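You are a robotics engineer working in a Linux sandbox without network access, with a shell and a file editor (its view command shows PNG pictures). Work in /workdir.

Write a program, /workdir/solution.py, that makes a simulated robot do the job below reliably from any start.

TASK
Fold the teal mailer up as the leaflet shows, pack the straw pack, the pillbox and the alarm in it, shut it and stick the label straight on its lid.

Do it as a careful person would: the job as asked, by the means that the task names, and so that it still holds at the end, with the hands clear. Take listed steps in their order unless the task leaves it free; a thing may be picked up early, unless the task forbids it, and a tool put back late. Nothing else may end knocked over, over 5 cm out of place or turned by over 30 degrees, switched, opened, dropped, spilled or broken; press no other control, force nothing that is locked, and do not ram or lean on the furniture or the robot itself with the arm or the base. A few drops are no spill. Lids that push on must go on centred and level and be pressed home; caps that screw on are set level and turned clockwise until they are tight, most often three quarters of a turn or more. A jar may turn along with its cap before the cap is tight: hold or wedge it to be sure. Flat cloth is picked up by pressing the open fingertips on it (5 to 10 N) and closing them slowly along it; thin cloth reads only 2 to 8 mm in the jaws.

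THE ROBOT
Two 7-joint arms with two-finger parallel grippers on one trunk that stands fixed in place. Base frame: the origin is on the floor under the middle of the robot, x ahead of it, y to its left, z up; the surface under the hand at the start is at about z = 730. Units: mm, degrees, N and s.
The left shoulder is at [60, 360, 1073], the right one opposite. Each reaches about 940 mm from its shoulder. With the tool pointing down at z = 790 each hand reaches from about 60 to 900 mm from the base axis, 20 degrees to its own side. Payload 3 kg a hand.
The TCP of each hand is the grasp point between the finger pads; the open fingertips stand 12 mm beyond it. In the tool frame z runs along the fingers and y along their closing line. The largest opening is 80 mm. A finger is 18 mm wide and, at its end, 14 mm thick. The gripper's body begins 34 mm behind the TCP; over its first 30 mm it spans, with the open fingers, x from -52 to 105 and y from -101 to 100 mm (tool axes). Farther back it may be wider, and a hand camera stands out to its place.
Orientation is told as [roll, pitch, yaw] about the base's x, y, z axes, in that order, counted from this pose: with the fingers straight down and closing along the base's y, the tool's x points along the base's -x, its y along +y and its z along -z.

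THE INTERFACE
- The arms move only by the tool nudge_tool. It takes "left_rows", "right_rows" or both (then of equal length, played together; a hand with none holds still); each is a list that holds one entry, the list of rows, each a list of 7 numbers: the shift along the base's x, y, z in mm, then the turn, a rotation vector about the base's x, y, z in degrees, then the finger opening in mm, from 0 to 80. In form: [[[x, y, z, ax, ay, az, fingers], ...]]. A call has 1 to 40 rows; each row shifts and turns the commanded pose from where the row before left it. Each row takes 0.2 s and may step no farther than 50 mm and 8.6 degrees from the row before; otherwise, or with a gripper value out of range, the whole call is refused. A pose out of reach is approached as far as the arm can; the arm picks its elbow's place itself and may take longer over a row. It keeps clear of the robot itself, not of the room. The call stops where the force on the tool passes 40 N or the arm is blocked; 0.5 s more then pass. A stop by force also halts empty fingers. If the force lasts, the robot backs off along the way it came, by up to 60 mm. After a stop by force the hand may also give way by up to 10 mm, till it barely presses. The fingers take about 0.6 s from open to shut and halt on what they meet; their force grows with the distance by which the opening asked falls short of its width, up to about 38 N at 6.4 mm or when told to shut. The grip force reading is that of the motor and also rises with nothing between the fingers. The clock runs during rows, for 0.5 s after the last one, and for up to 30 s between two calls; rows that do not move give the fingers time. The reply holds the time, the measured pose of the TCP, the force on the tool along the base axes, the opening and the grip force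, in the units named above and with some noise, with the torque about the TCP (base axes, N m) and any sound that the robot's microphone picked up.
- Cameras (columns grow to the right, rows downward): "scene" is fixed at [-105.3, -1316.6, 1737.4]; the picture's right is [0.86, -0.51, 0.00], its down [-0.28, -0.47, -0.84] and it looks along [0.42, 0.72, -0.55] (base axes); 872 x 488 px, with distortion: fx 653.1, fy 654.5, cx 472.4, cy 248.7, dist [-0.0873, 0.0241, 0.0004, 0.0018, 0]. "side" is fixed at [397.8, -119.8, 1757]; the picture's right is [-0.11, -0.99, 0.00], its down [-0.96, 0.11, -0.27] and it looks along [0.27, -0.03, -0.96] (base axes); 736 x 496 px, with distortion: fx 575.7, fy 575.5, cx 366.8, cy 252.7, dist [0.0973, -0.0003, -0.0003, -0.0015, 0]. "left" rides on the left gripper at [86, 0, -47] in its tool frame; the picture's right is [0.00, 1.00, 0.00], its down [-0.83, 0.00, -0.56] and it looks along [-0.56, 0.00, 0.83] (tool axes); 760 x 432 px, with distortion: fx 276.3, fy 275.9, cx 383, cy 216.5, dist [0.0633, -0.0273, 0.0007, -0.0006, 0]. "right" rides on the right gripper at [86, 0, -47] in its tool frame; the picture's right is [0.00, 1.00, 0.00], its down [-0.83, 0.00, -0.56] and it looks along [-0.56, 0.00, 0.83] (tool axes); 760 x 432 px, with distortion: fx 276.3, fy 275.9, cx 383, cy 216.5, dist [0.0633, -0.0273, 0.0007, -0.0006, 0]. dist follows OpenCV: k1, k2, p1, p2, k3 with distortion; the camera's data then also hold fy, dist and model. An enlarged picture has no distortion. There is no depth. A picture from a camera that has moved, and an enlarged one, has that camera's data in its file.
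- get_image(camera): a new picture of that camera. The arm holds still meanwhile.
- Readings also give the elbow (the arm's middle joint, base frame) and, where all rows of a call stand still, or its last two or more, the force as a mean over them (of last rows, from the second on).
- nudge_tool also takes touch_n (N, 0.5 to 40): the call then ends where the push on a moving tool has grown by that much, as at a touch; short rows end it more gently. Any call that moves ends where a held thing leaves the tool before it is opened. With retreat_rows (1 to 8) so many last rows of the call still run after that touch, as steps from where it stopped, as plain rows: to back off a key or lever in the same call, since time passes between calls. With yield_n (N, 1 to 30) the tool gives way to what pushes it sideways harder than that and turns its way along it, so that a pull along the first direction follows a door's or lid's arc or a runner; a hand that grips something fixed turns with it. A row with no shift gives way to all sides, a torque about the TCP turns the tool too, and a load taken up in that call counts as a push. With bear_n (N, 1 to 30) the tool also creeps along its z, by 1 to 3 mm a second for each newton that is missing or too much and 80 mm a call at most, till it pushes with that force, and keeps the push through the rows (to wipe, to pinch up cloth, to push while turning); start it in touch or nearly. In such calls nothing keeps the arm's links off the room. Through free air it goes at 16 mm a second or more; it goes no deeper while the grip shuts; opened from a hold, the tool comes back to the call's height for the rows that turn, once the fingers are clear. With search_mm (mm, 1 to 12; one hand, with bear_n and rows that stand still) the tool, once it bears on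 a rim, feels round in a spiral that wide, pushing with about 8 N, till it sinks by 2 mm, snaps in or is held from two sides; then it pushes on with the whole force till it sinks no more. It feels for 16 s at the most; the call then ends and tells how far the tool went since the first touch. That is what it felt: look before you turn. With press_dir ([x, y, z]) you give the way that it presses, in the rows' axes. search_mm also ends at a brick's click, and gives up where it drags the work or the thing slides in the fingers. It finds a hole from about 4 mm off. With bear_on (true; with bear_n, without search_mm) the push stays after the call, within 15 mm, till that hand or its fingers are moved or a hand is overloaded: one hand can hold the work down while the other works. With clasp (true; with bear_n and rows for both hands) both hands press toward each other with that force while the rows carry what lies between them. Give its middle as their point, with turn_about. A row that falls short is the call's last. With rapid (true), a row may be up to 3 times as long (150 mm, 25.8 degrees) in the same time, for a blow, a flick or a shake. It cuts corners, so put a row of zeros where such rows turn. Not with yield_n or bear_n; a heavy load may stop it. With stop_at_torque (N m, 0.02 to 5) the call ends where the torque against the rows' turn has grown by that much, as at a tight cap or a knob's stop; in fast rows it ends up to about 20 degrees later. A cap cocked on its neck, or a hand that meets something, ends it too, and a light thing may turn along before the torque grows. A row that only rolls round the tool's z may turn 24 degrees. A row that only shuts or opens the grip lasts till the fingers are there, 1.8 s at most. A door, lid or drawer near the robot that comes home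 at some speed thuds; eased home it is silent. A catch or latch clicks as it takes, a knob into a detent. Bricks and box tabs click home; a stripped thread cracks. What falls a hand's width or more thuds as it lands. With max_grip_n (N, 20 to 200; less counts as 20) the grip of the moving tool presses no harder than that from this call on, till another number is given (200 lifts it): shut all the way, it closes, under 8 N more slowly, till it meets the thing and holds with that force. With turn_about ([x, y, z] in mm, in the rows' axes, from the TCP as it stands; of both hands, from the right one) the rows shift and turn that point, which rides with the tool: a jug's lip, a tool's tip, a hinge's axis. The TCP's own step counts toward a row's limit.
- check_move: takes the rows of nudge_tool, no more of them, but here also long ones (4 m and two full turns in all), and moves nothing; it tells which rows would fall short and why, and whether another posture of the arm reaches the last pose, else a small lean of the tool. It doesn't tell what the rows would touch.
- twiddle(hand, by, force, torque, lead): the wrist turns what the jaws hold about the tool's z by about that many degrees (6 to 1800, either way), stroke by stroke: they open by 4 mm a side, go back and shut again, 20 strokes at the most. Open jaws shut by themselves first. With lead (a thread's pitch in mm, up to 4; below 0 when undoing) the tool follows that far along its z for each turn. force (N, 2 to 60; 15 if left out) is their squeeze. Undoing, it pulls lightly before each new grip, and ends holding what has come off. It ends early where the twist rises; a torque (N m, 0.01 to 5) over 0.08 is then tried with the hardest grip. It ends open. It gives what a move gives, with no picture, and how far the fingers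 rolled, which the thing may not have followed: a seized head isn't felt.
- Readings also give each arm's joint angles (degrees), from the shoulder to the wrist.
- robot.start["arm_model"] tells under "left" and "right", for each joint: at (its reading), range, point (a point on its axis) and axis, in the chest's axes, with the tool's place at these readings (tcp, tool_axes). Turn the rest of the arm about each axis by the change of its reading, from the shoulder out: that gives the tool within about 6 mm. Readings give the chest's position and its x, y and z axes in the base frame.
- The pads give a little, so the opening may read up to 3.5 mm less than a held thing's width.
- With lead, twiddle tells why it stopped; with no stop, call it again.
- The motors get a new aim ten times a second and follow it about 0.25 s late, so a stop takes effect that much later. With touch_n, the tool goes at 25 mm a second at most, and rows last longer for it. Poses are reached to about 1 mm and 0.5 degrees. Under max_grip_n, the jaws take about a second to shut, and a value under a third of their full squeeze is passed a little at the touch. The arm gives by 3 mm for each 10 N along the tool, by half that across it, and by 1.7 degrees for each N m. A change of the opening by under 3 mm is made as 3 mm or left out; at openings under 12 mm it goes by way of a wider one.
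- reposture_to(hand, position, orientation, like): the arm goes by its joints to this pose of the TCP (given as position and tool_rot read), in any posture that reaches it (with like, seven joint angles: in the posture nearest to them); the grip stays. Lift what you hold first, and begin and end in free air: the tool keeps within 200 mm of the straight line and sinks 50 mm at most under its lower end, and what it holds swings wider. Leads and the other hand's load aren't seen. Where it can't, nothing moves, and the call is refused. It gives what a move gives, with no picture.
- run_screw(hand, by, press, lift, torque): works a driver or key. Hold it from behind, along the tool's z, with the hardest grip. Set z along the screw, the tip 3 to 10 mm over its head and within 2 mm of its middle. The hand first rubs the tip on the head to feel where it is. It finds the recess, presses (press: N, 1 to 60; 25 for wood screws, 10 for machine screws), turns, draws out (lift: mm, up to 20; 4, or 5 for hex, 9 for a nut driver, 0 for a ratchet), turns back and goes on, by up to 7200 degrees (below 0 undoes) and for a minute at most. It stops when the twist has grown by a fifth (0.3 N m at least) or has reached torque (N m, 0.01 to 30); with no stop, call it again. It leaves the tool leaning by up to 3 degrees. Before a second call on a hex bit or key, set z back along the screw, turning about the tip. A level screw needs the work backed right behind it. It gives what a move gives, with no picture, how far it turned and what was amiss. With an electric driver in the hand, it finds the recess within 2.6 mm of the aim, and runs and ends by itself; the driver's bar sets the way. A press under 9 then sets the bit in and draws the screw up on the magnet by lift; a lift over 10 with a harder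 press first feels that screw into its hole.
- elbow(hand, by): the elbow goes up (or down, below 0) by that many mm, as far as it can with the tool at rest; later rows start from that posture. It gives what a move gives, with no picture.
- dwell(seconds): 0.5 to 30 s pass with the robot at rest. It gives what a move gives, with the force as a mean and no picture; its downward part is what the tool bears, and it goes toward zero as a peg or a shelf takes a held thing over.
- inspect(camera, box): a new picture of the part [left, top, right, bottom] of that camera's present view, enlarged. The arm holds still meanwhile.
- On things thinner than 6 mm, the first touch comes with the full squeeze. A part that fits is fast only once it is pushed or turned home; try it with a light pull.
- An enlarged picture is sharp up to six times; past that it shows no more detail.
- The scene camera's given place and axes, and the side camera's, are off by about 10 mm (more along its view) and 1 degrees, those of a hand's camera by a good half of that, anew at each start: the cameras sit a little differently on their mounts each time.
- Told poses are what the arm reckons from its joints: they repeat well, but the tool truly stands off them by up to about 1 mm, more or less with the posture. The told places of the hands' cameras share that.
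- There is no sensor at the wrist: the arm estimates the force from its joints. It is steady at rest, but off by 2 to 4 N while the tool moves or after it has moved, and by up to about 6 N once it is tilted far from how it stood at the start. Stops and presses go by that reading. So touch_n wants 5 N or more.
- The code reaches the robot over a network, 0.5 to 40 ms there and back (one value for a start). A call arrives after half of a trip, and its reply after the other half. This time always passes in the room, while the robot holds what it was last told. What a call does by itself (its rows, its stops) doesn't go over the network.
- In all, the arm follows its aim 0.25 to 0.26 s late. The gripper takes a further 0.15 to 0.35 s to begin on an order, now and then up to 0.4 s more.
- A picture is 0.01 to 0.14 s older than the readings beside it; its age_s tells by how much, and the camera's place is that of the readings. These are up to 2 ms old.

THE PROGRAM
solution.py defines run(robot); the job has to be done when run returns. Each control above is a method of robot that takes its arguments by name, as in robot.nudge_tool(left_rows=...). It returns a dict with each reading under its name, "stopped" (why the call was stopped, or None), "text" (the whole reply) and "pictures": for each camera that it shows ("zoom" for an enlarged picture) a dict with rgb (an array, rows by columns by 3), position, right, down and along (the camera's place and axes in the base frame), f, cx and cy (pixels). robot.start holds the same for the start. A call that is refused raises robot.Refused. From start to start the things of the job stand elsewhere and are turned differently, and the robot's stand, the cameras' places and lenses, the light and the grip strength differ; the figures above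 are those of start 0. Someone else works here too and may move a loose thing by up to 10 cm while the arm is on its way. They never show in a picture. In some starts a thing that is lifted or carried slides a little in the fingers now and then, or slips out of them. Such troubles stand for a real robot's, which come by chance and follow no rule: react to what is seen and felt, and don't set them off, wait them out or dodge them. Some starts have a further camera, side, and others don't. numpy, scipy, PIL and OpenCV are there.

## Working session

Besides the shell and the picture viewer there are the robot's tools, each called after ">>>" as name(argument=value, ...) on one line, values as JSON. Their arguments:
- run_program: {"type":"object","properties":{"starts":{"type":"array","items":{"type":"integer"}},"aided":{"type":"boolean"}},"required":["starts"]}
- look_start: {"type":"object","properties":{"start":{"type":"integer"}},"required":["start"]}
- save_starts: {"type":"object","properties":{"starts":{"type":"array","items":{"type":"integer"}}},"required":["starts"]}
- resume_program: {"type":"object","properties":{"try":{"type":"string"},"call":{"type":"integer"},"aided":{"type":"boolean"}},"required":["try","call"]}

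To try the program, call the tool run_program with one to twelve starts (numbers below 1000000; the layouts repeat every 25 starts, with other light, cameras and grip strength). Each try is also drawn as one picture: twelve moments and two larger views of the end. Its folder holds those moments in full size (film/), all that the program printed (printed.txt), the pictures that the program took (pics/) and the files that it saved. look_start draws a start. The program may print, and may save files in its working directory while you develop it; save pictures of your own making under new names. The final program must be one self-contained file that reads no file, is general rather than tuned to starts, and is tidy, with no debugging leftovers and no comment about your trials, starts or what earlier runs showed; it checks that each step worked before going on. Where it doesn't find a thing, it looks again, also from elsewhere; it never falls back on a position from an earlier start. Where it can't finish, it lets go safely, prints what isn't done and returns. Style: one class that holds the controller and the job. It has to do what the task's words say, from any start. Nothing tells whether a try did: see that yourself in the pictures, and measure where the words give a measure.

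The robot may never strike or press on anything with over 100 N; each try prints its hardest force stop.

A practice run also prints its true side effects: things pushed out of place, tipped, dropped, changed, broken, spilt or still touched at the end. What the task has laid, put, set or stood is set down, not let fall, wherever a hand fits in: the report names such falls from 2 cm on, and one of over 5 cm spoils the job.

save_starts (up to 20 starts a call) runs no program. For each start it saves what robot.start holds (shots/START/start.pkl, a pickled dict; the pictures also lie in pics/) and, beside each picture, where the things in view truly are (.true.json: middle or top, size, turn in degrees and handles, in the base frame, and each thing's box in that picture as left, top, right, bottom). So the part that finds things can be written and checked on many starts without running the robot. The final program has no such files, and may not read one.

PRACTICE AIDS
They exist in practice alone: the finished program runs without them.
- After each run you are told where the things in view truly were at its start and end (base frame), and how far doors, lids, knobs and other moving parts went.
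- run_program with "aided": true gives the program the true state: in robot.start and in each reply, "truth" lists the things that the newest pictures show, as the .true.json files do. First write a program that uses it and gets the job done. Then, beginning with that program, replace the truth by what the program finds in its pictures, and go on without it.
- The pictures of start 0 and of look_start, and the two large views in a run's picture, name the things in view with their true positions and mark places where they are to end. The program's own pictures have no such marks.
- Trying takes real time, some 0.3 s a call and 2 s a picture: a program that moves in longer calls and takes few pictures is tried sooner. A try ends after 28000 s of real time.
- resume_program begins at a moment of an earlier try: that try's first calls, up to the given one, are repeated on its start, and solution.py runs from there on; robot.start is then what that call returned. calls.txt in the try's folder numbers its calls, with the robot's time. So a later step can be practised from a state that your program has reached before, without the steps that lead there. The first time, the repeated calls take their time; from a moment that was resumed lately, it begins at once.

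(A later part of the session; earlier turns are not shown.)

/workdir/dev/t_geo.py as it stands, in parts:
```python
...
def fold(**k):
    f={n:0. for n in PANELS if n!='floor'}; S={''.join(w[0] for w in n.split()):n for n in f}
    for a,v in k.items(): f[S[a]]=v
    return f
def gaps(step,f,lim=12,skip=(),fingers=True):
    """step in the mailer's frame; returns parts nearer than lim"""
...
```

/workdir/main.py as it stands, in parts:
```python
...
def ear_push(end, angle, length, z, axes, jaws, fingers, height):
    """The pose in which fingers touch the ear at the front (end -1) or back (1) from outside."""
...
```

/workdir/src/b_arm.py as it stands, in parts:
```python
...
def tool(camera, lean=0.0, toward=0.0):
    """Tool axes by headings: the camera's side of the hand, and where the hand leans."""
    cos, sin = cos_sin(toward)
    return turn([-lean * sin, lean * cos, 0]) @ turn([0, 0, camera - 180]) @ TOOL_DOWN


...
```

```bash
cd /workdir; cat src/h_job.py
```

```text
    # ------------------------------------------------------------------------ the items

    def holds(self, width):
        return abs(self.reading['left_gripper_width'] + 1.5 - width) < 6

    def reach_for(self, name):
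        """Brings the left hand close over an item, following it if it has been moved; gives the grip."""
        height = 120
        for _ in range(8):
            grip = self.best_grip(name)
            goal = posed(self.things[name], [grip[0]])[0]
            if height == 120:
                self.prepare('left', goal)
            self.travel('left', lifted(goal, height))
            seen = self.find_thing(name, [self.picture('left')], self.things[name])
            if seen is None:
                self.locate(name)
                height = 120
                continue
            steady = near(self.things[name], seen, 6, 5, 180)
            self.things[name] = self.things[name] + offset_to(self.things[name], seen, 180)
            if steady and height == 40:
                return grip
            height = 40
        raise RuntimeError(f'the {name} could not be made out')

    def pick_up(self, name):
        for _ in range(4):
            grip, width, awkward = self.reach_for(name)
            goal = posed(self.things[name], [grip])[0]
            self.move({'left': [lifted(goal, 40), lifted(goal, 22)]}, 15)
            if not self.feel('left', [goal], touch_n=8):
                self.set_jaws('left', 0)
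                self.feel('left', [lifted(self.aim['left'], 12)])
                if self.holds(width):
                    self.carrier = 'left'
                    return grip, width, awkward
                self.feel('left', [gripping(goal, 0)], touch_n=8)
                self.set_jaws('left', 80)
            self.shift('left', 60)
        raise RuntimeError(f'the {name} could not be gripped')

    def check_hold(self, width):
        if not self.holds(width):
            self.carrier = None
            raise RuntimeError('the item slipped out of the fingers')

    def release_at(self, goal, width):
        self.check_hold(width)
        self.feel('left', [gripping(goal, 0)], touch_n=7)
        self.set_jaws('left', min(80, width + 8))
        self.carrier = None

    def set_down(self, name, place, grip, width):
        """Sets an item down at a place, or where it lay before if something is in the way there."""
        for spot in (place, self.things[name]):
            goal = posed(spot, [grip])[0]
            self.prepare('left', goal)
            self.travel('left', lifted(goal, 32, 0), 25)
            self.check_hold(width)
            if not self.feel('left', [lifted(goal, 7, 0)], touch_n=7):
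                break
        self.release_at(goal, width)
        self.things[name] = spot
        self.shift('left', 60, 15)

    def park(self, name, sweep):
        grip, width, _ = self.pick_up(name)
        self.set_down(name, self.parking_place(name, grip, sweep), grip, width)

    def clear_way(self, sweep):
        """Moves the items that lie in a sweep out of it."""
        for name in sorted(self.in_way(sweep), key=lambda name: -self.things[name][1]):
            self.attempt(partial(self.park, name, sweep), {}, lambda: not self.interrupted)

    def pack(self, name):
        """Lays an item on what is in the mailer already."""
        grip, width, awkward = self.pick_up(name)
        if awkward > 10:
            self.set_down(name, self.parking_place(name, grip, self.lid_sweep(self.place)), grip, width)
            grip, width, _ = self.pick_up(name)
        length, breadth, _, height = THINGS[name][0]
        corners = (block_corners((length, breadth, 0, height)) - grip[0]) @ grip[1]
        shift = -corners[:, 0].mean()
        try:
            self.travel('left', posed(self.place, packing_path(shift, width, self.stack)['bring'][0], -1)[0], 25)
            self.check_hold(width)
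            slide = self.find_held(name, [self.picture(hand) for hand in HANDS], 'left', corners)
            path = packing_path(shift - (0 if slide is None else slide[0]), width, self.stack)
            self.strokes(-1, path, 'approach')
        except RuntimeError:
            if self.carrier and self.holds(width):
                self.set_down(name, self.things[name], grip, width)
            self.carrier = None
            raise
        self.release_at(posed(self.place, path['lower'][0], -1)[0], width)
        self.strokes(-1, path, 'leave')

    def packed(self, name):
        """Whether an item shows on top of what was in the mailer; if so, it counts as packed."""
        (length, breadth, _, height), colours = THINGS[name][:2]
        corners = block_corners((min(length, 70), breadth - 8, self.stack + height))
        place, share = fit_solid(self.views, colours.replace(' teal', ''),
                                 lambda place: placed(place, corners), self.place, (6, 6, 4))
        if share < 0.5 or not near(self.place, place, 45, 30):
            return False
        self.stack += height
        del self.things[name]
        return True

    # ------------------------------------------------------------------------ moving the mailer

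    def push_blank(self, goal):
        """Moves the flat blank toward a place between shut fingertips in two opposite corners."""
        way = between(self.place, goal)
        count, cage = self.cage_plan(way)
        if count < 2:
            raise RuntimeError('the hands cannot get at the blank')

        def tips(places, z, out=0):
            return {hand: [posed(place, [caging(*cage[hand], z, out)])[0] for place in places] for hand in HANDS}

        way = way[:count]
        self.arrange(tips(way, 0))
        self.move(tips(way[:1], 80, 10))
        self.move(tips(way[:1], 16, 10), 25)
        self.move(tips(way[:1], 3, 10), 3)
        self.touch_table(*HANDS)
        self.move(tips(way[:1], 1.7, 10), 2)
        self.trim_heights()
        self.move(tips(way[:1], 1.3), 2, touch_n=15)
        for first in range(1, count, 5):
            self.trim_heights()
            self.move(tips(way[first:first + 5], 1.3), 5, 1.5, touch_n=15)
            self.place = way[first:first + 5][-1]
        self.move(tips(way[-1:], 2.5, 5), 3)

    def bring_blank(self):
        """Gets the flat blank to where its front wall overhangs the table."""
        for _ in range(8):
            route = self.blank_route()
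            self.clear_way(self.whole_sweep(route))
            if near(self.place, self.wall_place, 12, 4) and self.overhang(self.place) > 22:
                return
            self.attempt(partial(self.push_blank, route[1]), {}, lambda: True)
        raise RuntimeError('the blank does not get to the edge of the table')

    def slide(self, goal):
        """Takes the mailer to a place by its front wall."""
        way = between(self.place, goal)
        grip = clamp(0, 40, 0, 3)
        grips = {side: [posed(place, [grip], side)[0] for place in way] for side in SIDES}
        side = min(SIDES, key=lambda side: overreach(self.arms[SIDES[side]], grips[side] + [lifted(grips[side][0], 80)]))
        hand, other, start = SIDES[side], SIDES[-side], gripping(grips[side][0], 44)
        aside = self.rests(place=(goal[0], side * max(side * place[1] + 40 for place in way), -90))[other]
        self.arrange({hand: [self.over(start)] + grips[side], other: [aside] * (len(way) + 1)})
        self.move({hand: [self.over(start), lifted(start, 50)], other: [aside] * 2}, 30)
        self.move({hand: [start]}, 15)
        self.pinch(hand)
        self.move({hand: grips[side]}, 13, 3.1)
        self.place = way[-1]

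    def keep_in_place(self):
        """Gets the mailer to where the present stage is done, and the items out of the way."""
        goal, sweep = self.lid_place, self.lid_sweep(self.lid_place)
        if min(self.fold[f'{side} outer wall'] for side in HANDS) < 90:
            goal = self.tray_place
            sweep += self.tray_sweep(goal) + sliding(TRAY_BOXES, self.place, goal)
        self.clear_way(sweep + sliding(TRAY_BOXES[1:], self.place, goal))
        if not near(self.place, goal, 22, 7):
            self.attempt(partial(self.slide, goal), {}, lambda: near(self.place, goal, 15, 5))

    # ------------------------------------------------------------------------ folding

    def attempt(self, action, expected, done, tries=4):
        """Repeats an action till a look, in which some creases may have changed, shows it done."""
        for _ in range(tries):
            try:
                action()
                self.interrupted = False
            except RuntimeError as trouble:
                print(f'Interrupted: {trouble}')
                self.interrupted = True
            self.look(expected)
            if done():
                return
        raise RuntimeError(f'no success in {tries} tries')

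    def box_attempt(self, action, expected, done):
        def in_place():
            self.keep_in_place()
            action()

        self.attempt(in_place, expected, done)

    def follow_path(self, side, path, hold_bend=SET_TIME):
        """The strokes of a path that come after its approach."""
        for name in list(path)[1:]:
            self.strokes(side, path, name)
            if name == 'bend':
                self.wait(hold_bend)

    def crease(self, side, path, hold, hold_bend=SET_TIME):
        self.begin_holding(side, path, hold)
        self.follow_path(side, path, hold_bend)

    def make_room(self):
        self.choose_places()
        self.look()
        sweep = self.whole_sweep(self.blank_route())
        self.clear_way(sweep)
        for name in ITEMS:
            if self.best_grip(name)[2] > 10:
                self.attempt(partial(self.park, name, sweep), {}, lambda: not self.interrupted)

    def raise_front_wall(self):
        def action():
            if self.fold['front wall'] < 10:
                self.bring_blank()
            self.crease(-1, front_wall_path(), 'beside the floor')

        self.attempt(action, {'front wall': 85}, lambda: self.fold['front wall'] > 72)

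    def raise_back_wall(self):
        def action():
            lowering = tilting(BACK_CLAMP, BACK_RAISING[:, 0], BACK_PIVOT)
            self.begin_clamping(-1, path, BACK_CLAMP, lowering[0], BACK_CLAMP)
            self.work(1, lowering[::-1], 10)
            self.strokes(-1, path, 'enter')
            self.pinch('left')
            poses, speed, spin = path['rise']
            self.move({'left': posed(self.place, poses, -1), 'right': posed(self.place, lowering)}, speed, spin)
            self.strokes(-1, path, 'bend')
            self.wait(SET_TIME)
            self.strokes(-1, path, 'ease')
            self.unpinch('left')
            self.strokes(-1, path, 'leave')

        path = back_wall_path()
        self.attempt(action, {'back wall': 86, 'lid': -55}, lambda: self.fold['back wall'] > 70)

    def fold_ear(self, side, end):
        ear = f'{SIDES[side]} {end} ear'
        self.box_attempt(partial(self.crease, side, back_ear_path() if end == 'back' else front_ear_path(), 'outer wall'),
                         {ear: 90}, lambda: self.fold[ear] > 55)

    def roll(self, side):
        """Rolls a side over the ears, and pushes it down till its tab clicks into the floor."""
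        hand, path, rolled = SIDES[side], roll_path(), self.fold[f'{SIDES[-side]} outer wall'] > 45
        grasp = clamp(forward=-1)
        raising = tilting(grasp, np.linspace(0, 8.5 if rolled else 6, 4), -94 if rolled else -215)
        self.begin_clamping(side, path, clamp(forward=6), raising[-1], grasp)
        self.work(-side, raising, 6, 3)
        self.strokes(side, path, 'wedge')
        self.work(-side, raising[::-1] + [lifted(grasp, -2.5)], 4, 3)
        self.pinching[self.holder] = self.aim[self.holder]
        self.strokes(side, path, 'lift', 'over')
        self.unpinch(self.holder)
        self.work(-side, [REST], 25)
        self.holder, self.clicked = None, False
        self.strokes(side, path, 'down')
        for _ in range(4):
            self.feel(hand, posed(self.place, path['pinch'][0], side))
            self.bear(hand, 29, 14)
            self.set_jaws(hand, 20 if self.clicked else 22)
            self.bear(hand, 29, 8)
            if self.clicked:
                break
        self.set_jaws(hand, 30)
        self.strokes(side, path, 'leave')

    def roll_side(self, side):
        name = SIDES[side]
        rolled = {f'{name} {part}': 90.0 for part in ('outer wall', 'wall top', 'inner wall')}
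        self.clicked = False
        self.box_attempt(partial(self.roll, side), rolled,
                         lambda: self.clicked and self.fold[f'{name} outer wall'] > 78)
        rolled.update({f'{name} front ear': 90.0, f'{name} back ear': 90.0})
        self.fold.update(rolled)
        self.bent -= set(rolled)

    def fold_flap(self):
        def action():
            path = flap_path(self.fold['lid'])
            self.begin_holding(-1, path, 'top of the front wall')
            self.strokes(-1, path, 'hook')
            self.pinch('left')
            self.strokes(-1, path, 'bend')
            self.wait(SET_TIME)
            self.strokes(-1, path, 'ease')
            self.unpinch('left')
            self.strokes(-1, path, 'leave')

        self.box_attempt(action, {'lid': -58, 'tuck flap': FLAP_REST},
                         lambda: self.fold['lid'] < -40 and self.fold['tuck flap'] > 50)

    def fold_wing(self, side):
        def action():
            self.begin_clamping(side, path, clamp(right=0))
            self.follow_path(side, path)

        path, wing = wing_path(), f'{SIDES[side]} lid wing'
        self.box_attempt(action, {wing: 92, 'lid': self.fold['lid']}, lambda: self.fold[wing] > 75)

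    def pack_item(self, name):
        self.box_attempt(partial(self.pack, name), {}, partial(self.packed, name))

    def raise_lid(self):
        self.box_attempt(partial(self.crease, -1, lid_raising_path(), 'top of the side wall', 3),
                         {'lid': 0}, lambda: self.fold['lid'] > -25)

    def press_lid(self, x, y, force, seconds=0):
        """Presses on the shut lid with the left fingertips."""
        touch = pose((-x, y, LID_TOP), tool(0), 0)
        self.travel('left', posed(self.place, [lifted(touch, 25)], -1)[0])
        self.press(-1, touch, force)
        if seconds:
            self.wait(seconds)
        self.work(-1, [lifted(touch, 10)], 3)

    def shut(self):
        if self.fold['lid'] < 70:
            path = closing_path()
            self.begin_holding(-1, path, 'top of the side wall')
            self.work(-1, *path['curl'], touch_n=15)
            self.feel('left', posed(self.place, path['home'][0], -1), 4, 4, touch_n=15)
            self.bear('left', 12, 10)
            self.wait(3)
            self.shift('left', 10, 3)
            self.rest()
        self.press_lid(-30, -40, 14, SET_TIME)

    def shut_lid(self):
        self.attempt(self.shut, {'lid': 90}, lambda: self.fold['lid'] > 86)

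    # ------------------------------------------------------------------------ the label

    def peel_label(self):
        """Takes the label by its tab, and carries it over the lid; gives how it lies in the jaws."""
        path, laying = peeling_path(), posed(self.place, poses_of(laying_path()))
        for _ in range(4):
            self.travel('right', posed(self.things['label'], [pose((0, -40, 190), tool(0), 0)])[0])
            seen = self.find_thing('label', [self.picture('right')])
            if seen is None:
                self.locate('label')
                continue
            steady = near(self.things['label'], seen, 10, 6)
            self.things['label'] = seen
            if not steady:
                continue
            self.jump('right', posed(seen, poses_of(path)) + laying)
            for poses, speed, spin in path.values():
                self.move({'right': posed(seen, poses)}, speed, spin)
            self.carrier = 'right'
            watch = posed(self.place, [LABEL_WATCH, LABEL_PIN])
            self.arrange({'right': laying, 'left': watch[:1] * 2 + watch[1:] * (len(laying) - 2)})
            self.move({'right': laying[:2], 'left': watch[:1] * 2}, 20)
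            slide = self.find_held('label', [self.picture('left')], 'right', LABEL_HELD)
            if slide is not None:
                return slide
            self.carrier = None
            self.rest()
        raise RuntimeError('the label could not be peeled off')

    def lay_label(self):
        x, z, skew = self.peel_label()
        x, z, skew = (value if abs(value) > 4 else 0 for value in (x, z, skew))
        path = {name: ([(tcp - axes @ turn([0, -skew, 0]) @ [x, 0, z], axes @ turn([0, -skew, 0]), jaws)
                        for tcp, axes, jaws in poses], speed, spin)
                for name, (poses, speed, spin) in laying_path().items()}
        self.work(1, path['approach'][0][-1:], 10)
        self.strokes(1, path, 'lay')
        pin = posed(self.place, [LABEL_PIN])[0]
        behind = frame(self.place)[1][:, 1]
        self.move({'left': [(pin[0] + 58 * behind + 80 * UP, *pin[1:]), lifted(pin, 14)]}, 25)
        self.move({'left': [lifted(pin, -1)]}, 2)
        self.bear('left', 10, keep=True)
        self.carrier = None
        self.strokes(1, path, 'release', 'leave', 'away')
        self.shift('left', 10, 3)
        self.move({'left': [(pin[0] + 58 * behind + 80 * UP, *pin[1:])]}, 25)

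    def label_place(self):
        """The label's offset from where it belongs on the lid, or None if it does not show there."""
        goal = np.r_[placed(self.place, (LABEL_X, 0)), self.place[2]]
        corners = block_corners((*THINGS['label'][0][:2], LID_TOP + 1))
        place, share = fit_solid(self.views, 'white', lambda place: placed(place, corners), goal, (8, 8, 6))
        return offset_to(goal, place) if share > 0.5 else None

    def stick_label(self):
        self.attempt(self.lay_label, {'lid': 90}, lambda: self.label_place() is not None, 2)

    def smooth_label(self):
        def action():
            for y in (28, 8, -12, -30):
                self.press_lid(LABEL_X, y, 9)
            self.press_lid(-30, -40, 14, 3)

        self.attempt(action, {'lid': 90}, lambda: not self.interrupted and self.fold['lid'] > 86)
        offset = self.label_place()
        if offset is None or not near((0, 0, 0), offset, 15, 6):
            raise RuntimeError('the label does not lie straight on the lid')

    # ------------------------------------------------------------------------ the job

    def steps(self):
        return [('find the things', self.survey),
                ('make room', self.make_room),
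                ('raise the front wall', self.raise_front_wall),
                ('raise the back wall', self.raise_back_wall),
                *[(f'fold in the {name} {end} ear', partial(self.fold_ear, side, end))
                  for side, name in SIDES.items() for end in ('back', 'front')],
                *[(f'roll the {name} side over', partial(self.roll_side, side)) for side, name in SIDES.items()],
                ('fold the tuck flap', self.fold_flap),
                *[(f'fold the {name} wing', partial(self.fold_wing, side)) for side, name in SIDES.items()],
                *[(f'pack the {name}', partial(self.pack_item, name)) for name in ITEMS],
                ('raise the lid', self.raise_lid),
                ('shut the lid', self.shut_lid),
                ('stick the label on', self.stick_label),
                ('smooth the label down', self.smooth_label)]

    def run(self):
        steps = self.steps()
        for number, (_, step) in enumerate(steps):
            try:
                step()
            except (RuntimeError, self.robot.Refused) as trouble:
                print(f'Gave up ({trouble}). Not done: {"; ".join(what for what, _ in steps[number:])}.')
                self.let_go()
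                return
        print('The mailer is folded, packed, shut and labelled.')

    def let_go(self):
        """Leaves the hands open, empty and clear of everything, as far as they can still move."""
        self.settle(*HANDS)
        self.carrier = self.holder = None
        try:
            self.rise()
        except (RuntimeError, self.robot.Refused) as trouble:
            print(f'The hands could not be taken clear: {trouble}')


def run(robot):
    MailerJob(robot).run()
```

```bash
cd /workdir; cat dev/wrap.py dev/t_geo.py dev/t_x.py dev/dry.py; cat solution.py
```

```text
import sys,pickle,time,traceback,numpy as np
sys.path.insert(0,'/workdir')
import main; from main import *
np.set_printoptions(precision=1,suppress=True,linewidth=220)
LOG=open('log.txt','w')
def log(*a):
    print(*a,file=LOG); LOG.flush()
class Proxy:
    def __init__(s,robot): s._r=robot; s.n=0; s.truth={}; s.fresh={}; s.start=robot.start; s.Refused=robot.Refused; s.pics=0; s.note(robot.start)
    def note(s,r):
        s.fresh={t['name']:t for t in r.get('truth') or []}; s.truth.update(s.fresh)
    def __getattr__(s,name):
        f=getattr(s._r,name)
        def g(**k):
            s.n+=1; r=f(**k); s.note(r)
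            if r.get('stopped'): log('      STOP call',s.n,r['stopped'][:130])
            for key in r:
                if 'out of reach' in key: log('      SHORT call',s.n,key[:5],str(r[key])[:120])
            for l in r['text'].split('\n'):
                if any(w in l for w in('click','thud','crack','sound','heard')): log('      SOUND call',s.n,l[:120])
            return r
        return g
SHORT=lambda n:''.join(w[0] for w in n.split())
class Dev(MailerJob):
    def true_place(s):
        t=s.robot.truth; m=t.get('teal mailer')
        if not m: return None
        f=s.robot.fresh
        K={'front wall':(0,-51.5),'back wall':(0,51.5),'left outer wall':(-93.3,0),'right outer wall':(93.3,0)}
        K={k:v for k,v in K.items() if 'pivot' in f.get('teal mailer '+k,{})}
        if len(K)<2: return np.array([*m['centre'][:2],m['yaw']],float)
        a=np.array(list(K.values()),float)@[1,1j]; b=np.array([f['teal mailer '+k]['pivot'][:2] for k in K],float)@[1,1j]
        y=np.degrees(np.angle(((b-b.mean())*np.conj(a-a.mean())).sum())); y=m['yaw']+np.clip(wrap(y-m['yaw']),-.5,.5)
        o=b.mean()-a.mean()*np.exp(1j*np.radians(y)); return np.array([o.real,o.imag,y])
    def true_fold(s,fresh=True): return {n[12:]:t['now'] for n,t in (s.robot.fresh if fresh else s.robot.truth).items() if 'now' in t and n.startswith('teal mailer ')}
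    def perr(s):
        p=s.true_place()
        if p is None: return ''
        e=offset_to(s.place,p); return np.r_[placed((0,0,-s.place[2]),e[:2]),e[2]]
    def look(s,expected=()):
        s.seen={}; t0=time.process_time()
        try: super().look(expected)
        finally:
            T=s.true_fold(False)
            log('   look c%d t%.0f'%(s.robot.n,s.reading['t']),s.place,'err',s.perr(),'share %.2f'%s.share,' '.join('%s%s %.0f/%s'%('*'*(n in expected),SHORT(n),s.fold[n],'%.0f'%T[n] if n in T else '?') for n in s.fold if n in s.bent or abs(T.get(n,0)-s.fold[n])>4),'cpu %.0f'%(time.process_time()-t0))
    def fit_mailer(s,*a,**k):
        s.share=super().fit_mailer(*a,**k); return s.share
    def touch_table(s,*h): super().touch_table(*h); log('      felt',{k:round(s.felt[k],1) for k in h},[s.reading[k+'_wrist_force'][2] for k in h])
    def trim_heights(s): log('      z',np.array([s.measured(h)[0][2]-TABLE-TIP-s.felt[h] for h in HANDS]),s.perr()); super().trim_heights()
    def find_thing(s,name,views,about=None):
        p=super().find_thing(name,views,about); t=s.robot.truth.get(name)
        if len(views)!=2: log('      find',name,len(views),p,'err',None if p is None or not t else offset_to((*t['centre'][:2],t['yaw']),p,360 if name=='label' else 180))
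        elif p is not None and t and not near((*t['centre'][:2],t['yaw']),p,20,181): log('      WRONG',name,p,t['centre'])
        return p
    def find_held(s,name,views,hand,corners):
        r=super().find_held(name,views,hand,corners); t=s.robot.truth.get(name); tcp,axes,_=s.measured(hand)
        log('      held',name,r,t and ((np.array(t['centre'])-tcp)@axes,corners.mean(0),t['yaw'],t['tilt'])); return r
    def status(s,tag,hands=HANDS):
        o,M=frame(s.place); T=s.true_fold(); out=[]
        for h in hands:
            tcp,ax,g=s.measured(h); F=np.array(s.reading[h+'_wrist_force'])@M
            if h==s.holder: out.append('%s F%s'%(h[0],F.round().astype(int)))
            elif tcp[2]<TABLE+TRAVEL-20: out.append('%s%s e%s F%s g%.0f/%.0f'%(h[0],((tcp+TIP*ax[:,2]-o)@M).round().astype(int),((tcp-s.aim[h][0])@M).round().astype(int),F.round().astype(int),g,s.reading[h+'_grasp_force']))
        gap=arm_gap(*[arm_balls(s.arms[h],s.joints(h)) for h in HANDS]); room=min(joint_room(s.arms[h],s.joints(h)) for h in HANDS)
        log('     ',tag,'c%d'%s.robot.n,*out,s.perr(),' '.join('%s %.0f'%(SHORT(n),v) for n,v in T.items() if abs(v-s.fold.get(n,0))>4),'GAP %.0f'%gap if gap<30 else '','ROOM %.0f'%room if room<6 else '')
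    def strokes(s,side,path,*names):
        for n in names: super().strokes(side,path,n); s.status(n)
    def approach(s,side,path): super().approach(side,path); s.status('approach')
    def bear(s,*a,**k): super().bear(*a,**k); s.status('bear')
    def pinch(s,*a): super().pinch(*a); s.status('pinch')
    def feel(s,*a,**k): r=super().feel(*a,**k); s.status('feel'); return r
    def reposture(s,h,goal,q):
        q0=s.joints(h); super().reposture(h,goal,q); m=np.abs(s.joints(h)-q).max(); m>15 and log('      posture',h,q0.round().astype(int),'->',q.round().astype(int),'miss %.0f'%m)
    def choose_places(s): super().choose_places(); log('   plan edge',s.edge,s.left_edge,'leaflet',s.leaflet,'blank',s.place,'wall',s.wall_place,'tray',s.tray_place,'lid',s.lid_place)
    def push_blank(s,goal): log('   push',s.place,'->',goal); super().push_blank(goal); s.status('pushed')
    def set_down(s,name,place,*a): log('   park',name,s.things[name],'->',place); super().set_down(name,place,*a)
    def packed(s,name):
        r=super().packed(name); t=s.robot.truth.get(name); o,M=frame(s.place); log('   packed',name,r,t and ((np.array(t['centre'])-o)@M,wrap(t['yaw']-s.place[2],180),t['tilt'])); return r
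    def label_place(s):
        r=super().label_place(); t=s.robot.truth.get('label'); o,M=frame(s.place); log('   label',r,t and ((np.array(t['centre'])-o)@M,wrap(t['yaw']-s.place[2]),t['tilt'],t['foot_top_z'])); return r
    def attempt(s,action,*a):
        def act():
            try: action()
            except RuntimeError as e:
                log('   INTERRUPTED',str(e)[:100],[f'{f.name}:{f.lineno}' for f in traceback.extract_tb(e.__traceback__)[1:] if 'main' in f.filename]); s.status('at'); raise
        super().attempt(act,*a)
    def steps(s):
        out=[]
        for i,(what,f) in list(enumerate(super().steps()))[s.first:s.last]:
            def g(i=i,what=what,f=f):
                s.save(i); log('STEP',i,what,'call',s.robot.n,'t',s.reading['t'])
                try: f()
                except BaseException as e: log('FAILED',what,repr(e)[:200]); raise
                s.save(i+1)
            out.append((what,g))
        return out
    def save(s,i):
        d={k:v for k,v in s.__dict__.items() if k not in('robot','reading','views')}; d['calls']=s.robot.n; d['truth']=s.robot.truth
        pickle.dump(d,open('state_%02d.pkl'%i,'wb'))
def go(robot,first=0,last=99,state=None,cls=None):
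    p=Proxy(robot); cls=cls or Dev
    if state:
        d=pickle.load(open('/workdir/runs/%s/state_%02d.pkl'%(state,first),'rb')); j=cls.__new__(cls); j.__dict__.update(d); j.robot=p; j.reading=robot.start; p.n=d['calls']; p.truth={**d['truth'],**p.truth}; j.views=[]
    else: j=cls(p)
    j.first,j.last=first,last; t=time.time()
    if last<99: print("(partial run: steps %d..%d only)"%(first,last-1))
    j.run(); log('END call',p.n,'t',j.reading['t'],'real %.0f'%(time.time()-t)); return j
import sys,pickle,numpy as np; sys.path.insert(0,'/workdir'); sys.path.insert(0,'/workdir/dev')
from main import *; import main
np.set_printoptions(precision=0,suppress=True,linewidth=200)
START=pickle.load(open('/workdir/shots/0/start.pkl','rb')); ARMS={h:arm_model(START,h) for h in HANDS}
FINE={'body':((-14,-101,-112),(21,101,-34)),'box':((-52,-14,-90),(0,14,-45)),'cam':((74,-17,-91),(111,17,-50)),'rod':((21,-8,-104),(90,8,-60)),'wrist':((-44,-44,-290),(44,44,-105))}
def dense(name,step=4):
    o=PANELS[name]['outline']; g=np.mgrid[o[:,0].min():o[:,0].max():step,o[:,1].min():o[:,1].max():step].reshape(2,-1).T
    return at_height(np.vstack([g[distance_outside(o,g)<0],rim_samples(o,3)[0]]),HALF)
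DENSE={n:dense(n) for n in PANELS}
def fold(**k):
    f={n:0. for n in PANELS if n!='floor'}; S={''.join(w[0] for w in n.split()):n for n in f}
    for a,v in k.items(): f[S[a]]=v
    return f
def gaps(step,f,lim=12,skip=(),fingers=True):
    """step in the mailer's frame; returns parts nearer than lim"""
    F=panel_frames((0,0,0),f); tcp,ax,g=step; out=[]
    parts=dict(FINE)
    if fingers:
        for s in(1,-1):
            for i,(z0,z1,w) in enumerate(((-4,12.3,18),(-20,-4,23),(-34,-20,26))):
                y=sorted((s*g/2,s*(g/2+w))); parts['f%+d_%d'%(s,i)]=((-9.5,y[0],z0),(9.5,y[1],z1))
    for p,(lo,hi) in parts.items():
        lo,hi=np.array(lo,float),np.array(hi,float); z=(tcp+np.where(CUBE>0,hi,lo)@ax.T)[:,2].min()
        if z<lim and p[0]!='f': out.append('%s/table %.0f'%(p,z))
        for n in PANELS:
            if p[0]=='f' and n in skip: continue
            P=(DENSE[n]@F[n][1].T+F[n][0]-[0,0,TABLE]-tcp)@ax; d=np.abs(P-(lo+hi)/2)-(hi-lo)/2
            d=(np.linalg.norm(np.maximum(d,0),axis=1)+np.minimum(d.max(1),0)).min()-HALF
            if d<lim: out.append('%s/%s %.0f'%(p,''.join(w[0] for w in n.split()),d))
    return out
def feasible(hand,path,n=300):
    arm=ARMS[hand]; Q=postures_for(arm,*path[0][:2],np.array(START[hand+'_joint angles']),n)
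    if not len(Q): return 'none (over %.0f)'%overreach(arm,path)
    P=follow(arm,Q,path); room=joint_room(arm,P).min(0); B=arm_balls(arm,P); low=(B[...,:8,2]-TABLE-BALL_RADII[:8]).min((0,2))
    i=np.argmax(np.minimum(room,low/2)); return 'over %.0f room %.0f low %.0f q0 %s q1 %s'%(overreach(arm,path),room[i],low[i],P[0,i],P[-1,i])
def tilted(step,angle,pivot):
    R=turn([0,-angle,0]); o=np.array([pivot,0,0.]); return R@(step[0]-o)+o,R@step[1],step[2]
from t_geo import *
print('back wall'); p=back_wall_path()
for w,s in zip(finely(((70, 52), (100, 52), (122, 50), (143, 48)), 3),p['bend'][0]):
    f=fold(fw=83,bw=w[0],l=w[1]-w[0]); print(w,gaps(s,f,9,('right lid wing',)),gaps(posed((0,0,0),[BACK_CLAMP],-1)[0][:0] or (lambda q:(q[0]-[0,0,TABLE],q[1],q[2]))(posed((0,0,0),[BACK_CLAMP],-1)[0]),f,12,('front wall',)))
print('low',[round((s[0]+np.where(CUBE>0,FINE['body'][1],FINE['body'][0])@s[1].T)[:,2].min()) for s in poses_of(p)])
for bw,l in((86,-55),(78,-62),(88,-45)):
    print('ears',bw,l); p=back_ear_path()
    for k in p:
        ang={'approach':[0]*3,'bend':EAR_BENDS,'ease':(140,115,90,90)}.get(k,[90]*20)
        for a,s in zip(ang,p[k][0]):
            g=gaps(s,fold(fw=84,bw=bw,l=l,rbe=min(a,154)),7,('right back ear',))
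            if g: print('   ',k,a,g)
    print('   hold',gaps(HOLDS['outer wall'][0],fold(fw=84,bw=bw,l=l),10,('right outer wall','right wall top','right inner wall')))
print('flap'); p=flap_path()
T=dict(fw=90,bw=90,rbe=90,lbe=90,rfe=90,lfe=90,row=90,low=90,rwt=90,lwt=90,riw=90,liw=90)
for t,s in zip([-55,-55]+list(np.linspace(-55,-20,6))+[-20],p['approach'][0]+p['hook'][0]): print(t,s[0],gaps(s,fold(l=t,**T),8))
"""kinematic dry run: python dry.py layouts..."""
import sys,pickle,time,numpy as np; sys.path.insert(0,'/workdir'); sys.path.insert(0,'/workdir/dev')
if __name__=='__main__' and len(sys.argv)>1 and sys.argv[1]=='b': exec(open('/workdir/dev/build.py').read()); sys.argv.pop(1)
from main import *; import main
from tr import truth
np.set_printoptions(precision=0,suppress=True,linewidth=200)
# edge,left,leaflet
ENV={0:(428,436,(928,-96,-100)),1:(382,586,(920,96,-93)),2:(428,486,(960,-56,-101)),3:(334,584,(848,96,-98)),4:(334,434,(788,-264,-86)),5:(384,638,(860,8,-92)),
6:(284,560,(745,-10,-72)),7:(334,500,(830,-140,-95)),8:(432,560,(900,60,-83)),9:(334,560,(830,20,-102)),10:(432,586,(944,-8,-86)),11:(432,560,(950,100,-88)),12:(384,534,(892,-72,-86)),
13:(334,600,(810,50,-95)),14:(430,486,(920,36,-87)),15:(384,480,(890,-30,-72)),16:(284,634,(788,104,-108)),17:(284,430,(790,-60,-82)),18:(384,480,(895,-90,-90)),19:(334,480,(840,-220,-97)),
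20:(334,634,(868,144,-78)),21:(334,560,(860,-40,-100)),22:(430,434,(928,-56,-96)),23:(284,560,(770,-20,-85)),24:(384,400,(885,-140,-86))}
class Refused(Exception): pass
class Kin:
    Refused=Refused
    def __init__(s,n):
        s.start=pickle.load(open(f'/workdir/shots/{n}/start.pkl','rb')); s.arms={h:arm_model(s.start,h) for h in HANDS}; s.q={h:np.array(s.start[h+'_joint angles'],float) for h in HANDS}
        s.g={h:80. for h in HANDS}; s.t=0; s.cmd={h:s.pose(h)[:2] for h in HANDS}; s.worst={}; s.job=None; s.width=0
    def pose(s,h):
        _,_,t,r=forward(s.arms[h],s.q[h][None]); return t[0],r[0],s.g[h]
    def reply(s):
        r={'stopped':None,'text':'click','t':s.t}
        for h in HANDS:
            t,R,g=s.pose(h); r[h+'_position']=t; r[h+'_tool_rot']=Rotation.from_matrix(R@TOOL_DOWN).as_euler('xyz',degrees=True); r[h+'_gripper_width']=max(g,s.width if h=='left' else 0); r[h+'_joint angles']=s.q[h]; r[h+'_grasp_force']=0
        return r
    def low(s,k,v): s.worst[k]=min(s.worst.get(k,1e9),v)
    def check(s):
        j=s.job; P={h:s.pose(h) for h in HANDS}; B={h:arm_balls(s.arms[h],s.q[h]) for h in HANDS}
        s.low('arms',arm_gap(B['left'],B['right']))
        t,R,_=P['right']; pts=np.vstack([lo+(hi-lo)*GRID for lo,hi in HAND_BOXES[:4]])@R.T+t; s.low('hands',box_gap(HAND_BOXES[:4],[P['left']],pts))
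        M=mailer_points(j.place,j.fold)
        for h in HANDS:
            s.low('room '+h[0],joint_room(s.arms[h],s.q[h])); s.low('reach '+h[0],-overreach(s.arms[h],[P[h]]))
            s.low('fix '+h[0],min(box_gap(HAND_BOXES,[P[h]],j.fixtures),(cdist(B[h][:8],j.fixtures).min(1)-BALL_RADII[:8]).min()))
            s.low('link '+h[0],min((cdist(B[h][:8],M).min(1)-BALL_RADII[:8]).min(),(B[h][:8,2]-TABLE-BALL_RADII[:8]).min()))
            I=[j.item_points(n) for n in j.loose_items() if n!=j.target]
            if I: s.low('item '+h[0],box_gap(HAND_BOXES,[P[h]],np.vstack(I)))
    def nudge_tool(s,left_rows=None,right_rows=None,**k):
        rows={h:r[0] for h,r in(('left',left_rows),('right',right_rows)) if r}; n=len(next(iter(rows.values()))); assert 1<=n<=40,n
        for i in range(n):
            for h in rows:
                r=np.array(rows[h][i]); assert np.linalg.norm(r[:3])<=50 and np.linalg.norm(r[3:6])<=8.6 and 0<=r[6]<=80,r
                t,R=s.cmd[h]; t=t+r[:3]; R=turn(r[3:6])@R; s.cmd[h]=(t,R); s.g[h]=r[6]
                q=follow(s.arms[h],s.q[h][None],[(t,R,0)])[-1]; s.q[h]=step_toward(s.arms[h],q,t,R)[0]
            s.t+=.2
            if i%2==0 or i==n-1: s.check()
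        s.t+=.5; return s.reply()
    def dwell(s,seconds): s.t+=seconds; return s.reply()
    def reposture_to(s,hand,position,orientation,like):
        s.q[hand]=np.array(like); s.cmd[hand]=s.pose(hand)[:2]; s.t+=3; s.low('posture',0); s.check(); return s.reply()
GRID=np.indices((3,5,3)).reshape(3,-1).T/[2,4,2]
LIM={'arms':25,'hands':5,'room':5,'reach':-6,'fix':12,'link':15,'item':4,'posture':-1}
class Dry(MailerJob):
    target=None
    def survey(s):
        T=truth(s.n); P=lambda n:np.array([*T[n]['centre'][:2],T[n]['yaw']],float); s.place=P('teal mailer'); s.things={n:P(n) for n in THINGS}
        s.edge,s.left_edge,s.leaflet=ENV[s.n]; s.fixtures=np.vstack([leaflet_points(s.leaflet),block_points(feeder_of(s.things['label']),FEEDER)])
        s.overview(430); m=placed(s.place,(0,78))
        for over in (pose((130,0,TRAVEL),tool(0),0),pose((160,-30,TRAVEL),tool(45,10,-135),0)): s.move({h:posed((min(m[0],680),m[1],-90),[over],k) for k,h in SIDES.items()})
    def picture(s,h): return None
    def look(s,expected=()):
        s.fold.update(expected); s.bent.update(expected); s.rest(); s.target=None
    def find_thing(s,n,v,about=None): return s.things[n]
    def find_held(s,*a): return np.zeros(3)
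    def holds(s,w): return True
    def touch_table(s,*h): s.felt={k:0 for k in HANDS}
    def pick_up(s,n):
        s.target=n; r=super().pick_up(n)
        if r[2]>0: s.notes.append('grip %s %d'%(n[:5],r[2]))
        return r
    def set_down(s,n,p,*a): s.notes.append('park %s %s'%(n[:5],p)); super().set_down(n,p,*a)
    def push_blank(s,g): super().push_blank(g); s.notes.append('push %s'%s.place)
    def packed(s,n): s.stack+=16; del s.things[n]; return True
    def label_place(s): return np.zeros(3)
    def attempt(s,action,*a):
        def act():
            try: action()
            except RuntimeError as e: s.notes.append('ERR '+str(e)); raise
        super().attempt(act,*a)
def dry(n,last=99):
    k=Kin(n); j=Dry(k); j.n=n; k.job=j; j.notes=[]; t0=time.time(); out=[]
    for i,(what,f) in enumerate(j.steps()[:last]):
        k.worst={}
        try: f()
        except RuntimeError as e: out.append(f'   {i} FAILED {e} {j.notes}'); break
        bad=['%s %.0f'%(a,v) for a,v in k.worst.items() if v<LIM[a.split()[0]]]
        if bad or j.notes: out.append(f'   {i} {what[:22]}: '+', '.join(bad)+' | '+'; '.join(j.notes))
        j.notes=[]
    print(n,'edge',j.edge,'wall',j.wall_place,'tray',j.tray_place,'lid',j.lid_place,'t %.0f'%k.t,'real %.0f'%(time.time()-t0)); print('\n'.join(out),flush=True); return j
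if __name__=='__main__':
    for n in sys.argv[1:]: dry(*map(int,n.split(':')))
import sys; sys.path.insert(0,'/workdir/dev')
from wrap import *
def run(robot): go(robot)
```

```bash
cd /workdir/dev; export OMP_NUM_THREADS=1 OPENBLAS_NUM_THREADS=1; cat ed.py; cat > t_x.py <<'E'
from t_geo import *
def push(angle, out=0, up=0, yaw=None, lean=None, z=None, jaws=None):
    a = [np.interp(angle, (-16, 15, 50, 90, 125, 155), values) for values in (
            (0, 0, -30, -70, -90, -90), (37, 30, 25, 25, 26, 30), (30, 30, 33, 35, 35, 36), (80, 64, 34, 34, 34, 34))]
    a=[v if u is None else u for u,v in zip((yaw,lean,z,jaws),a)]
    yaw,lean,z,jaws=a
    return ear_push(1, angle, 38 + out, z + up, tool(yaw, lean, yaw), jaws, (-1,), 14)
for bw,l in((86,-55),(78,-62),(88,-45)):
  print(bw,l)
  for ang in (-26,-18,0,15):
    for kw in ({},dict(lean=45),dict(lean=45,z=24),dict(lean=45,yaw=-10),dict(lean=50,z=24,yaw=-12,jaws=60),dict(lean=45,yaw=-20,jaws=60)):
        s=push(ang,**kw); print('   ',ang,kw,s[0],gaps(s,fold(fw=84,bw=bw,l=l,rbe=max(ang,0)),9,('right back ear',)))
E
python t_x.py
```

```text
"""edit helper: with ed('e_move') as f: f.rep(a,b); f.span(start,end,new)"""
class ed:
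    def __init__(s,n): s.p=f'/workdir/src/{n}.py' if '/' not in n else n; s.s=open(s.p).read()
    def __enter__(s): return s
    def __exit__(s,t,*a):
        if t is None: open(s.p,'w').write(s.s)
    def rep(s,a,b,n=1):
        assert s.s.count(a)==n,(s.s.count(a),a); s.s=s.s.replace(a,b)
    def span(s,a,b,new):
        assert s.s.count(a)==1,(s.s.count(a),a); i=s.s.index(a); j=s.s.index(b,i+1) if b else len(s.s); s.s=s.s[:i]+new+s.s[j:]
86 -55
    -26 {} [115.  30.  40.] ['body/rlw -3', 'f-1_2/rlw 6']
    -26 {'lean': 45} [116.  30.  39.] ['body/rlw 5', 'cam/table -4', 'cam/riw -2']
    -26 {'lean': 45, 'z': 24} [116.  30.  33.] ['body/rfe 8', 'body/rbe 8', 'cam/table -10', 'cam/riw -6', 'rod/riw 9']
    -26 {'lean': 45, 'yaw': -10} [109.  32.  39.] ['body/rfe -1', 'body/rlw 8', 'cam/table -4', 'cam/riw -5']
    -26 {'lean': 50, 'z': 24, 'yaw': -12, 'jaws': 60} [110.  43.  32.] ['body/rfe -10', 'body/rbe 5', 'cam/table -21', 'cam/riw -17', 'rod/table 2', 'rod/riw -1']
    -26 {'lean': 45, 'yaw': -20, 'jaws': 60} [106.  45.  39.] ['body/fw 2', 'body/rfe -8', 'cam/table -4', 'cam/riw -5']
    -18 {} [118.  26.  40.] ['body/rlw -1', 'f-1_2/rlw 7']
    -18 {'lean': 45} [118.  26.  39.] ['body/rlw 7', 'cam/table -4', 'cam/riw 0']
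    -18 {'lean': 45, 'z': 24} [118.  26.  33.] ['cam/table -10', 'cam/riw -4', 'rod/riw 9']
    -18 {'lean': 45, 'yaw': -10} [111.  28.  39.] ['body/rfe -0', 'cam/table -4', 'cam/riw -5']
    -18 {'lean': 50, 'z': 24, 'yaw': -12, 'jaws': 60} [112.  38.  32.] ['body/rfe -9', 'body/rbe 8', 'cam/table -21', 'cam/riw -16', 'rod/table 2', 'rod/riw -1']
    -18 {'lean': 45, 'yaw': -20, 'jaws': 60} [108.  40.  39.] ['body/fw 4', 'body/rfe -10', 'cam/table -4', 'cam/riw -5']
    0 {} [131.  18.  40.] ['body/rlw 7']
    0 {'lean': 45} [132.  18.  39.] ['cam/table -4']
    0 {'lean': 45, 'z': 24} [132.  18.  33.] ['cam/table -10', 'cam/riw 5']
    0 {'lean': 45, 'yaw': -10} [117.  19.  39.] ['body/rfe 4', 'cam/table -4', 'cam/riw -4']
    0 {'lean': 50, 'z': 24, 'yaw': -12, 'jaws': 60} [116.  26.  32.] ['body/rfe -5', 'cam/table -21', 'cam/riw -16', 'rod/table 2', 'rod/riw -1']
    0 {'lean': 45, 'yaw': -20, 'jaws': 60} [111.  28.  39.] ['body/fw 9', 'body/rfe -6', 'cam/table -4', 'cam/riw -5']
    15 {} [140.  12.  41.] []
    15 {'lean': 45} [141.  12.  39.] ['cam/table -4']
    15 {'lean': 45, 'z': 24} [141.  12.  33.] ['cam/table -10']
    15 {'lean': 45, 'yaw': -10} [130.  11.  39.] ['cam/table -4', 'cam/riw 6', 'f+1_1/rfe 8', 'f+1_2/rfe 6']
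    15 {'lean': 50, 'z': 24, 'yaw': -12, 'jaws': 60} [128.  13.  32.] ['body/rfe 6', 'cam/table -21', 'cam/riw -9', 'rod/table 2', 'rod/riw 2', 'f+1_2/rfe 8']
    15 {'lean': 45, 'yaw': -20, 'jaws': 60} [115.  16.  39.] ['body/rfe -3', 'cam/table -4', 'cam/riw -5']
78 -62
    -26 {} [115.  30.  40.] ['body/rlw -10', 'f-1_1/rlw 6', 'f-1_2/rlw -1']
    -26 {'lean': 45} [116.  30.  39.] ['body/rlw -3', 'cam/table -4', 'cam/riw -2', 'f-1_2/rlw 4']
    -26 {'lean': 45, 'z': 24} [116.  30.  33.] ['body/rfe 8', 'body/rbe 9', 'body/rlw 1', 'cam/table -10', 'cam/riw -6', 'rod/riw 9', 'f-1_2/rlw 9']
    -26 {'lean': 45, 'yaw': -10} [109.  32.  39.] ['body/rfe -1', 'body/rlw 1', 'cam/table -4', 'cam/riw -5', 'f-1_2/rlw 7']
    -26 {'lean': 50, 'z': 24, 'yaw': -12, 'jaws': 60} [110.  43.  32.] ['body/rfe -10', 'body/rbe 7', 'cam/table -21', 'cam/riw -17', 'rod/table 2', 'rod/riw -1']
    -26 {'lean': 45, 'yaw': -20, 'jaws': 60} [106.  45.  39.] ['body/fw 2', 'body/rfe -8', 'body/rlw 7', 'cam/table -4', 'cam/riw -5']
    -18 {} [118.  26.  40.] ['body/rlw -8', 'f-1_1/rlw 7', 'f-1_2/rlw 3']
    -18 {'lean': 45} [118.  26.  39.] ['body/rlw -1', 'cam/table -4', 'cam/riw 0', 'f-1_2/rlw 7']
    -18 {'lean': 45, 'z': 24} [118.  26.  33.] ['body/rlw 3', 'cam/table -10', 'cam/riw -4', 'rod/riw 9']
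    -18 {'lean': 45, 'yaw': -10} [111.  28.  39.] ['body/rfe -0', 'body/rlw 4', 'cam/table -4', 'cam/riw -5']
    -18 {'lean': 50, 'z': 24, 'yaw': -12, 'jaws': 60} [112.  38.  32.] ['body/rfe -9', 'cam/table -21', 'cam/riw -16', 'rod/table 2', 'rod/riw -1']
    -18 {'lean': 45, 'yaw': -20, 'jaws': 60} [108.  40.  39.] ['body/fw 4', 'body/rfe -10', 'cam/table -4', 'cam/riw -5']
    0 {} [131.  18.  40.] ['body/rlw 1']
    0 {'lean': 45} [132.  18.  39.] ['cam/table -4']
    0 {'lean': 45, 'z': 24} [132.  18.  33.] ['cam/table -10', 'cam/riw 5']
    0 {'lean': 45, 'yaw': -10} [117.  19.  39.] ['body/rfe 4', 'cam/table -4', 'cam/riw -4']
    0 {'lean': 50, 'z': 24, 'yaw': -12, 'jaws': 60} [116.  26.  32.] ['body/rfe -5', 'cam/table -21', 'cam/riw -16', 'rod/table 2', 'rod/riw -1']
    0 {'lean': 45, 'yaw': -20, 'jaws': 60} [111.  28.  39.] ['body/fw 9', 'body/rfe -6', 'cam/table -4', 'cam/riw -5']
    15 {} [140.  12.  41.] ['body/rlw 7']
    15 {'lean': 45} [141.  12.  39.] ['cam/table -4']
    15 {'lean': 45, 'z': 24} [141.  12.  33.] ['cam/table -10']
    15 {'lean': 45, 'yaw': -10} [130.  11.  39.] ['cam/table -4', 'cam/riw 6', 'f+1_1/rfe 8', 'f+1_2/rfe 6']
    15 {'lean': 50, 'z': 24, 'yaw': -12, 'jaws': 60} [128.  13.  32.] ['body/rfe 6', 'cam/table -21', 'cam/riw -9', 'rod/table 2', 'rod/riw 2', 'f+1_2/rfe 8']
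    15 {'lean': 45, 'yaw': -20, 'jaws': 60} [115.  16.  39.] ['body/rfe -3', 'cam/table -4', 'cam/riw -5']
88 -45
    -26 {} [115.  30.  40.] ['body/rlw 2']
    -26 {'lean': 45} [116.  30.  39.] ['cam/table -4', 'cam/riw -2']
    -26 {'lean': 45, 'z': 24} [116.  30.  33.] ['body/rfe 8', 'body/rbe 8', 'cam/table -10', 'cam/riw -6', 'rod/riw 9']
    -26 {'lean': 45, 'yaw': -10} [109.  32.  39.] ['body/rfe -1', 'cam/table -4', 'cam/riw -5']
    -26 {'lean': 50, 'z': 24, 'yaw': -12, 'jaws': 60} [110.  43.  32.] ['body/rfe -10', 'body/rbe 5', 'cam/table -21', 'cam/riw -17', 'rod/table 2', 'rod/riw -1']
    -26 {'lean': 45, 'yaw': -20, 'jaws': 60} [106.  45.  39.] ['body/fw 2', 'body/rfe -8', 'body/rbe 9', 'cam/table -4', 'cam/riw -5']
    -18 {} [118.  26.  40.] ['body/rlw 4']
    -18 {'lean': 45} [118.  26.  39.] ['cam/table -4', 'cam/riw 0']
    -18 {'lean': 45, 'z': 24} [118.  26.  33.] ['cam/table -10', 'cam/riw -4', 'rod/riw 9']
    -18 {'lean': 45, 'yaw': -10} [111.  28.  39.] ['body/rfe -0', 'cam/table -4', 'cam/riw -5']
    -18 {'lean': 50, 'z': 24, 'yaw': -12, 'jaws': 60} [112.  38.  32.] ['body/rfe -9', 'body/rbe 8', 'cam/table -21', 'cam/riw -16', 'rod/table 2', 'rod/riw -1']
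    -18 {'lean': 45, 'yaw': -20, 'jaws': 60} [108.  40.  39.] ['body/fw 4', 'body/rfe -10', 'cam/table -4', 'cam/riw -5']
    0 {} [131.  18.  40.] []
    0 {'lean': 45} [132.  18.  39.] ['cam/table -4']
    0 {'lean': 45, 'z': 24} [132.  18.  33.] ['cam/table -10', 'cam/riw 5']
    0 {'lean': 45, 'yaw': -10} [117.  19.  39.] ['body/rfe 4', 'cam/table -4', 'cam/riw -4']
    0 {'lean': 50, 'z': 24, 'yaw': -12, 'jaws': 60} [116.  26.  32.] ['body/rfe -5', 'cam/table -21', 'cam/riw -16', 'rod/table 2', 'rod/riw -1']
    0 {'lean': 45, 'yaw': -20, 'jaws': 60} [111.  28.  39.] ['body/fw 9', 'body/rfe -6', 'cam/table -4', 'cam/riw -5']
    15 {} [140.  12.  41.] []
    15 {'lean': 45} [141.  12.  39.] ['cam/table -4']
    15 {'lean': 45, 'z': 24} [141.  12.  33.] ['cam/table -10']
    15 {'lean': 45, 'yaw': -10} [130.  11.  39.] ['cam/table -4', 'cam/riw 6', 'f+1_1/rfe 8', 'f+1_2/rfe 6']
    15 {'lean': 50, 'z': 24, 'yaw': -12, 'jaws': 60} [128.  13.  32.] ['body/rfe 6', 'cam/table -21', 'cam/riw -9', 'rod/table 2', 'rod/riw 2', 'f+1_2/rfe 8']
    15 {'lean': 45, 'yaw': -20, 'jaws': 60} [115.  16.  39.] ['body/rfe -3', 'cam/table -4', 'cam/riw -5']
```

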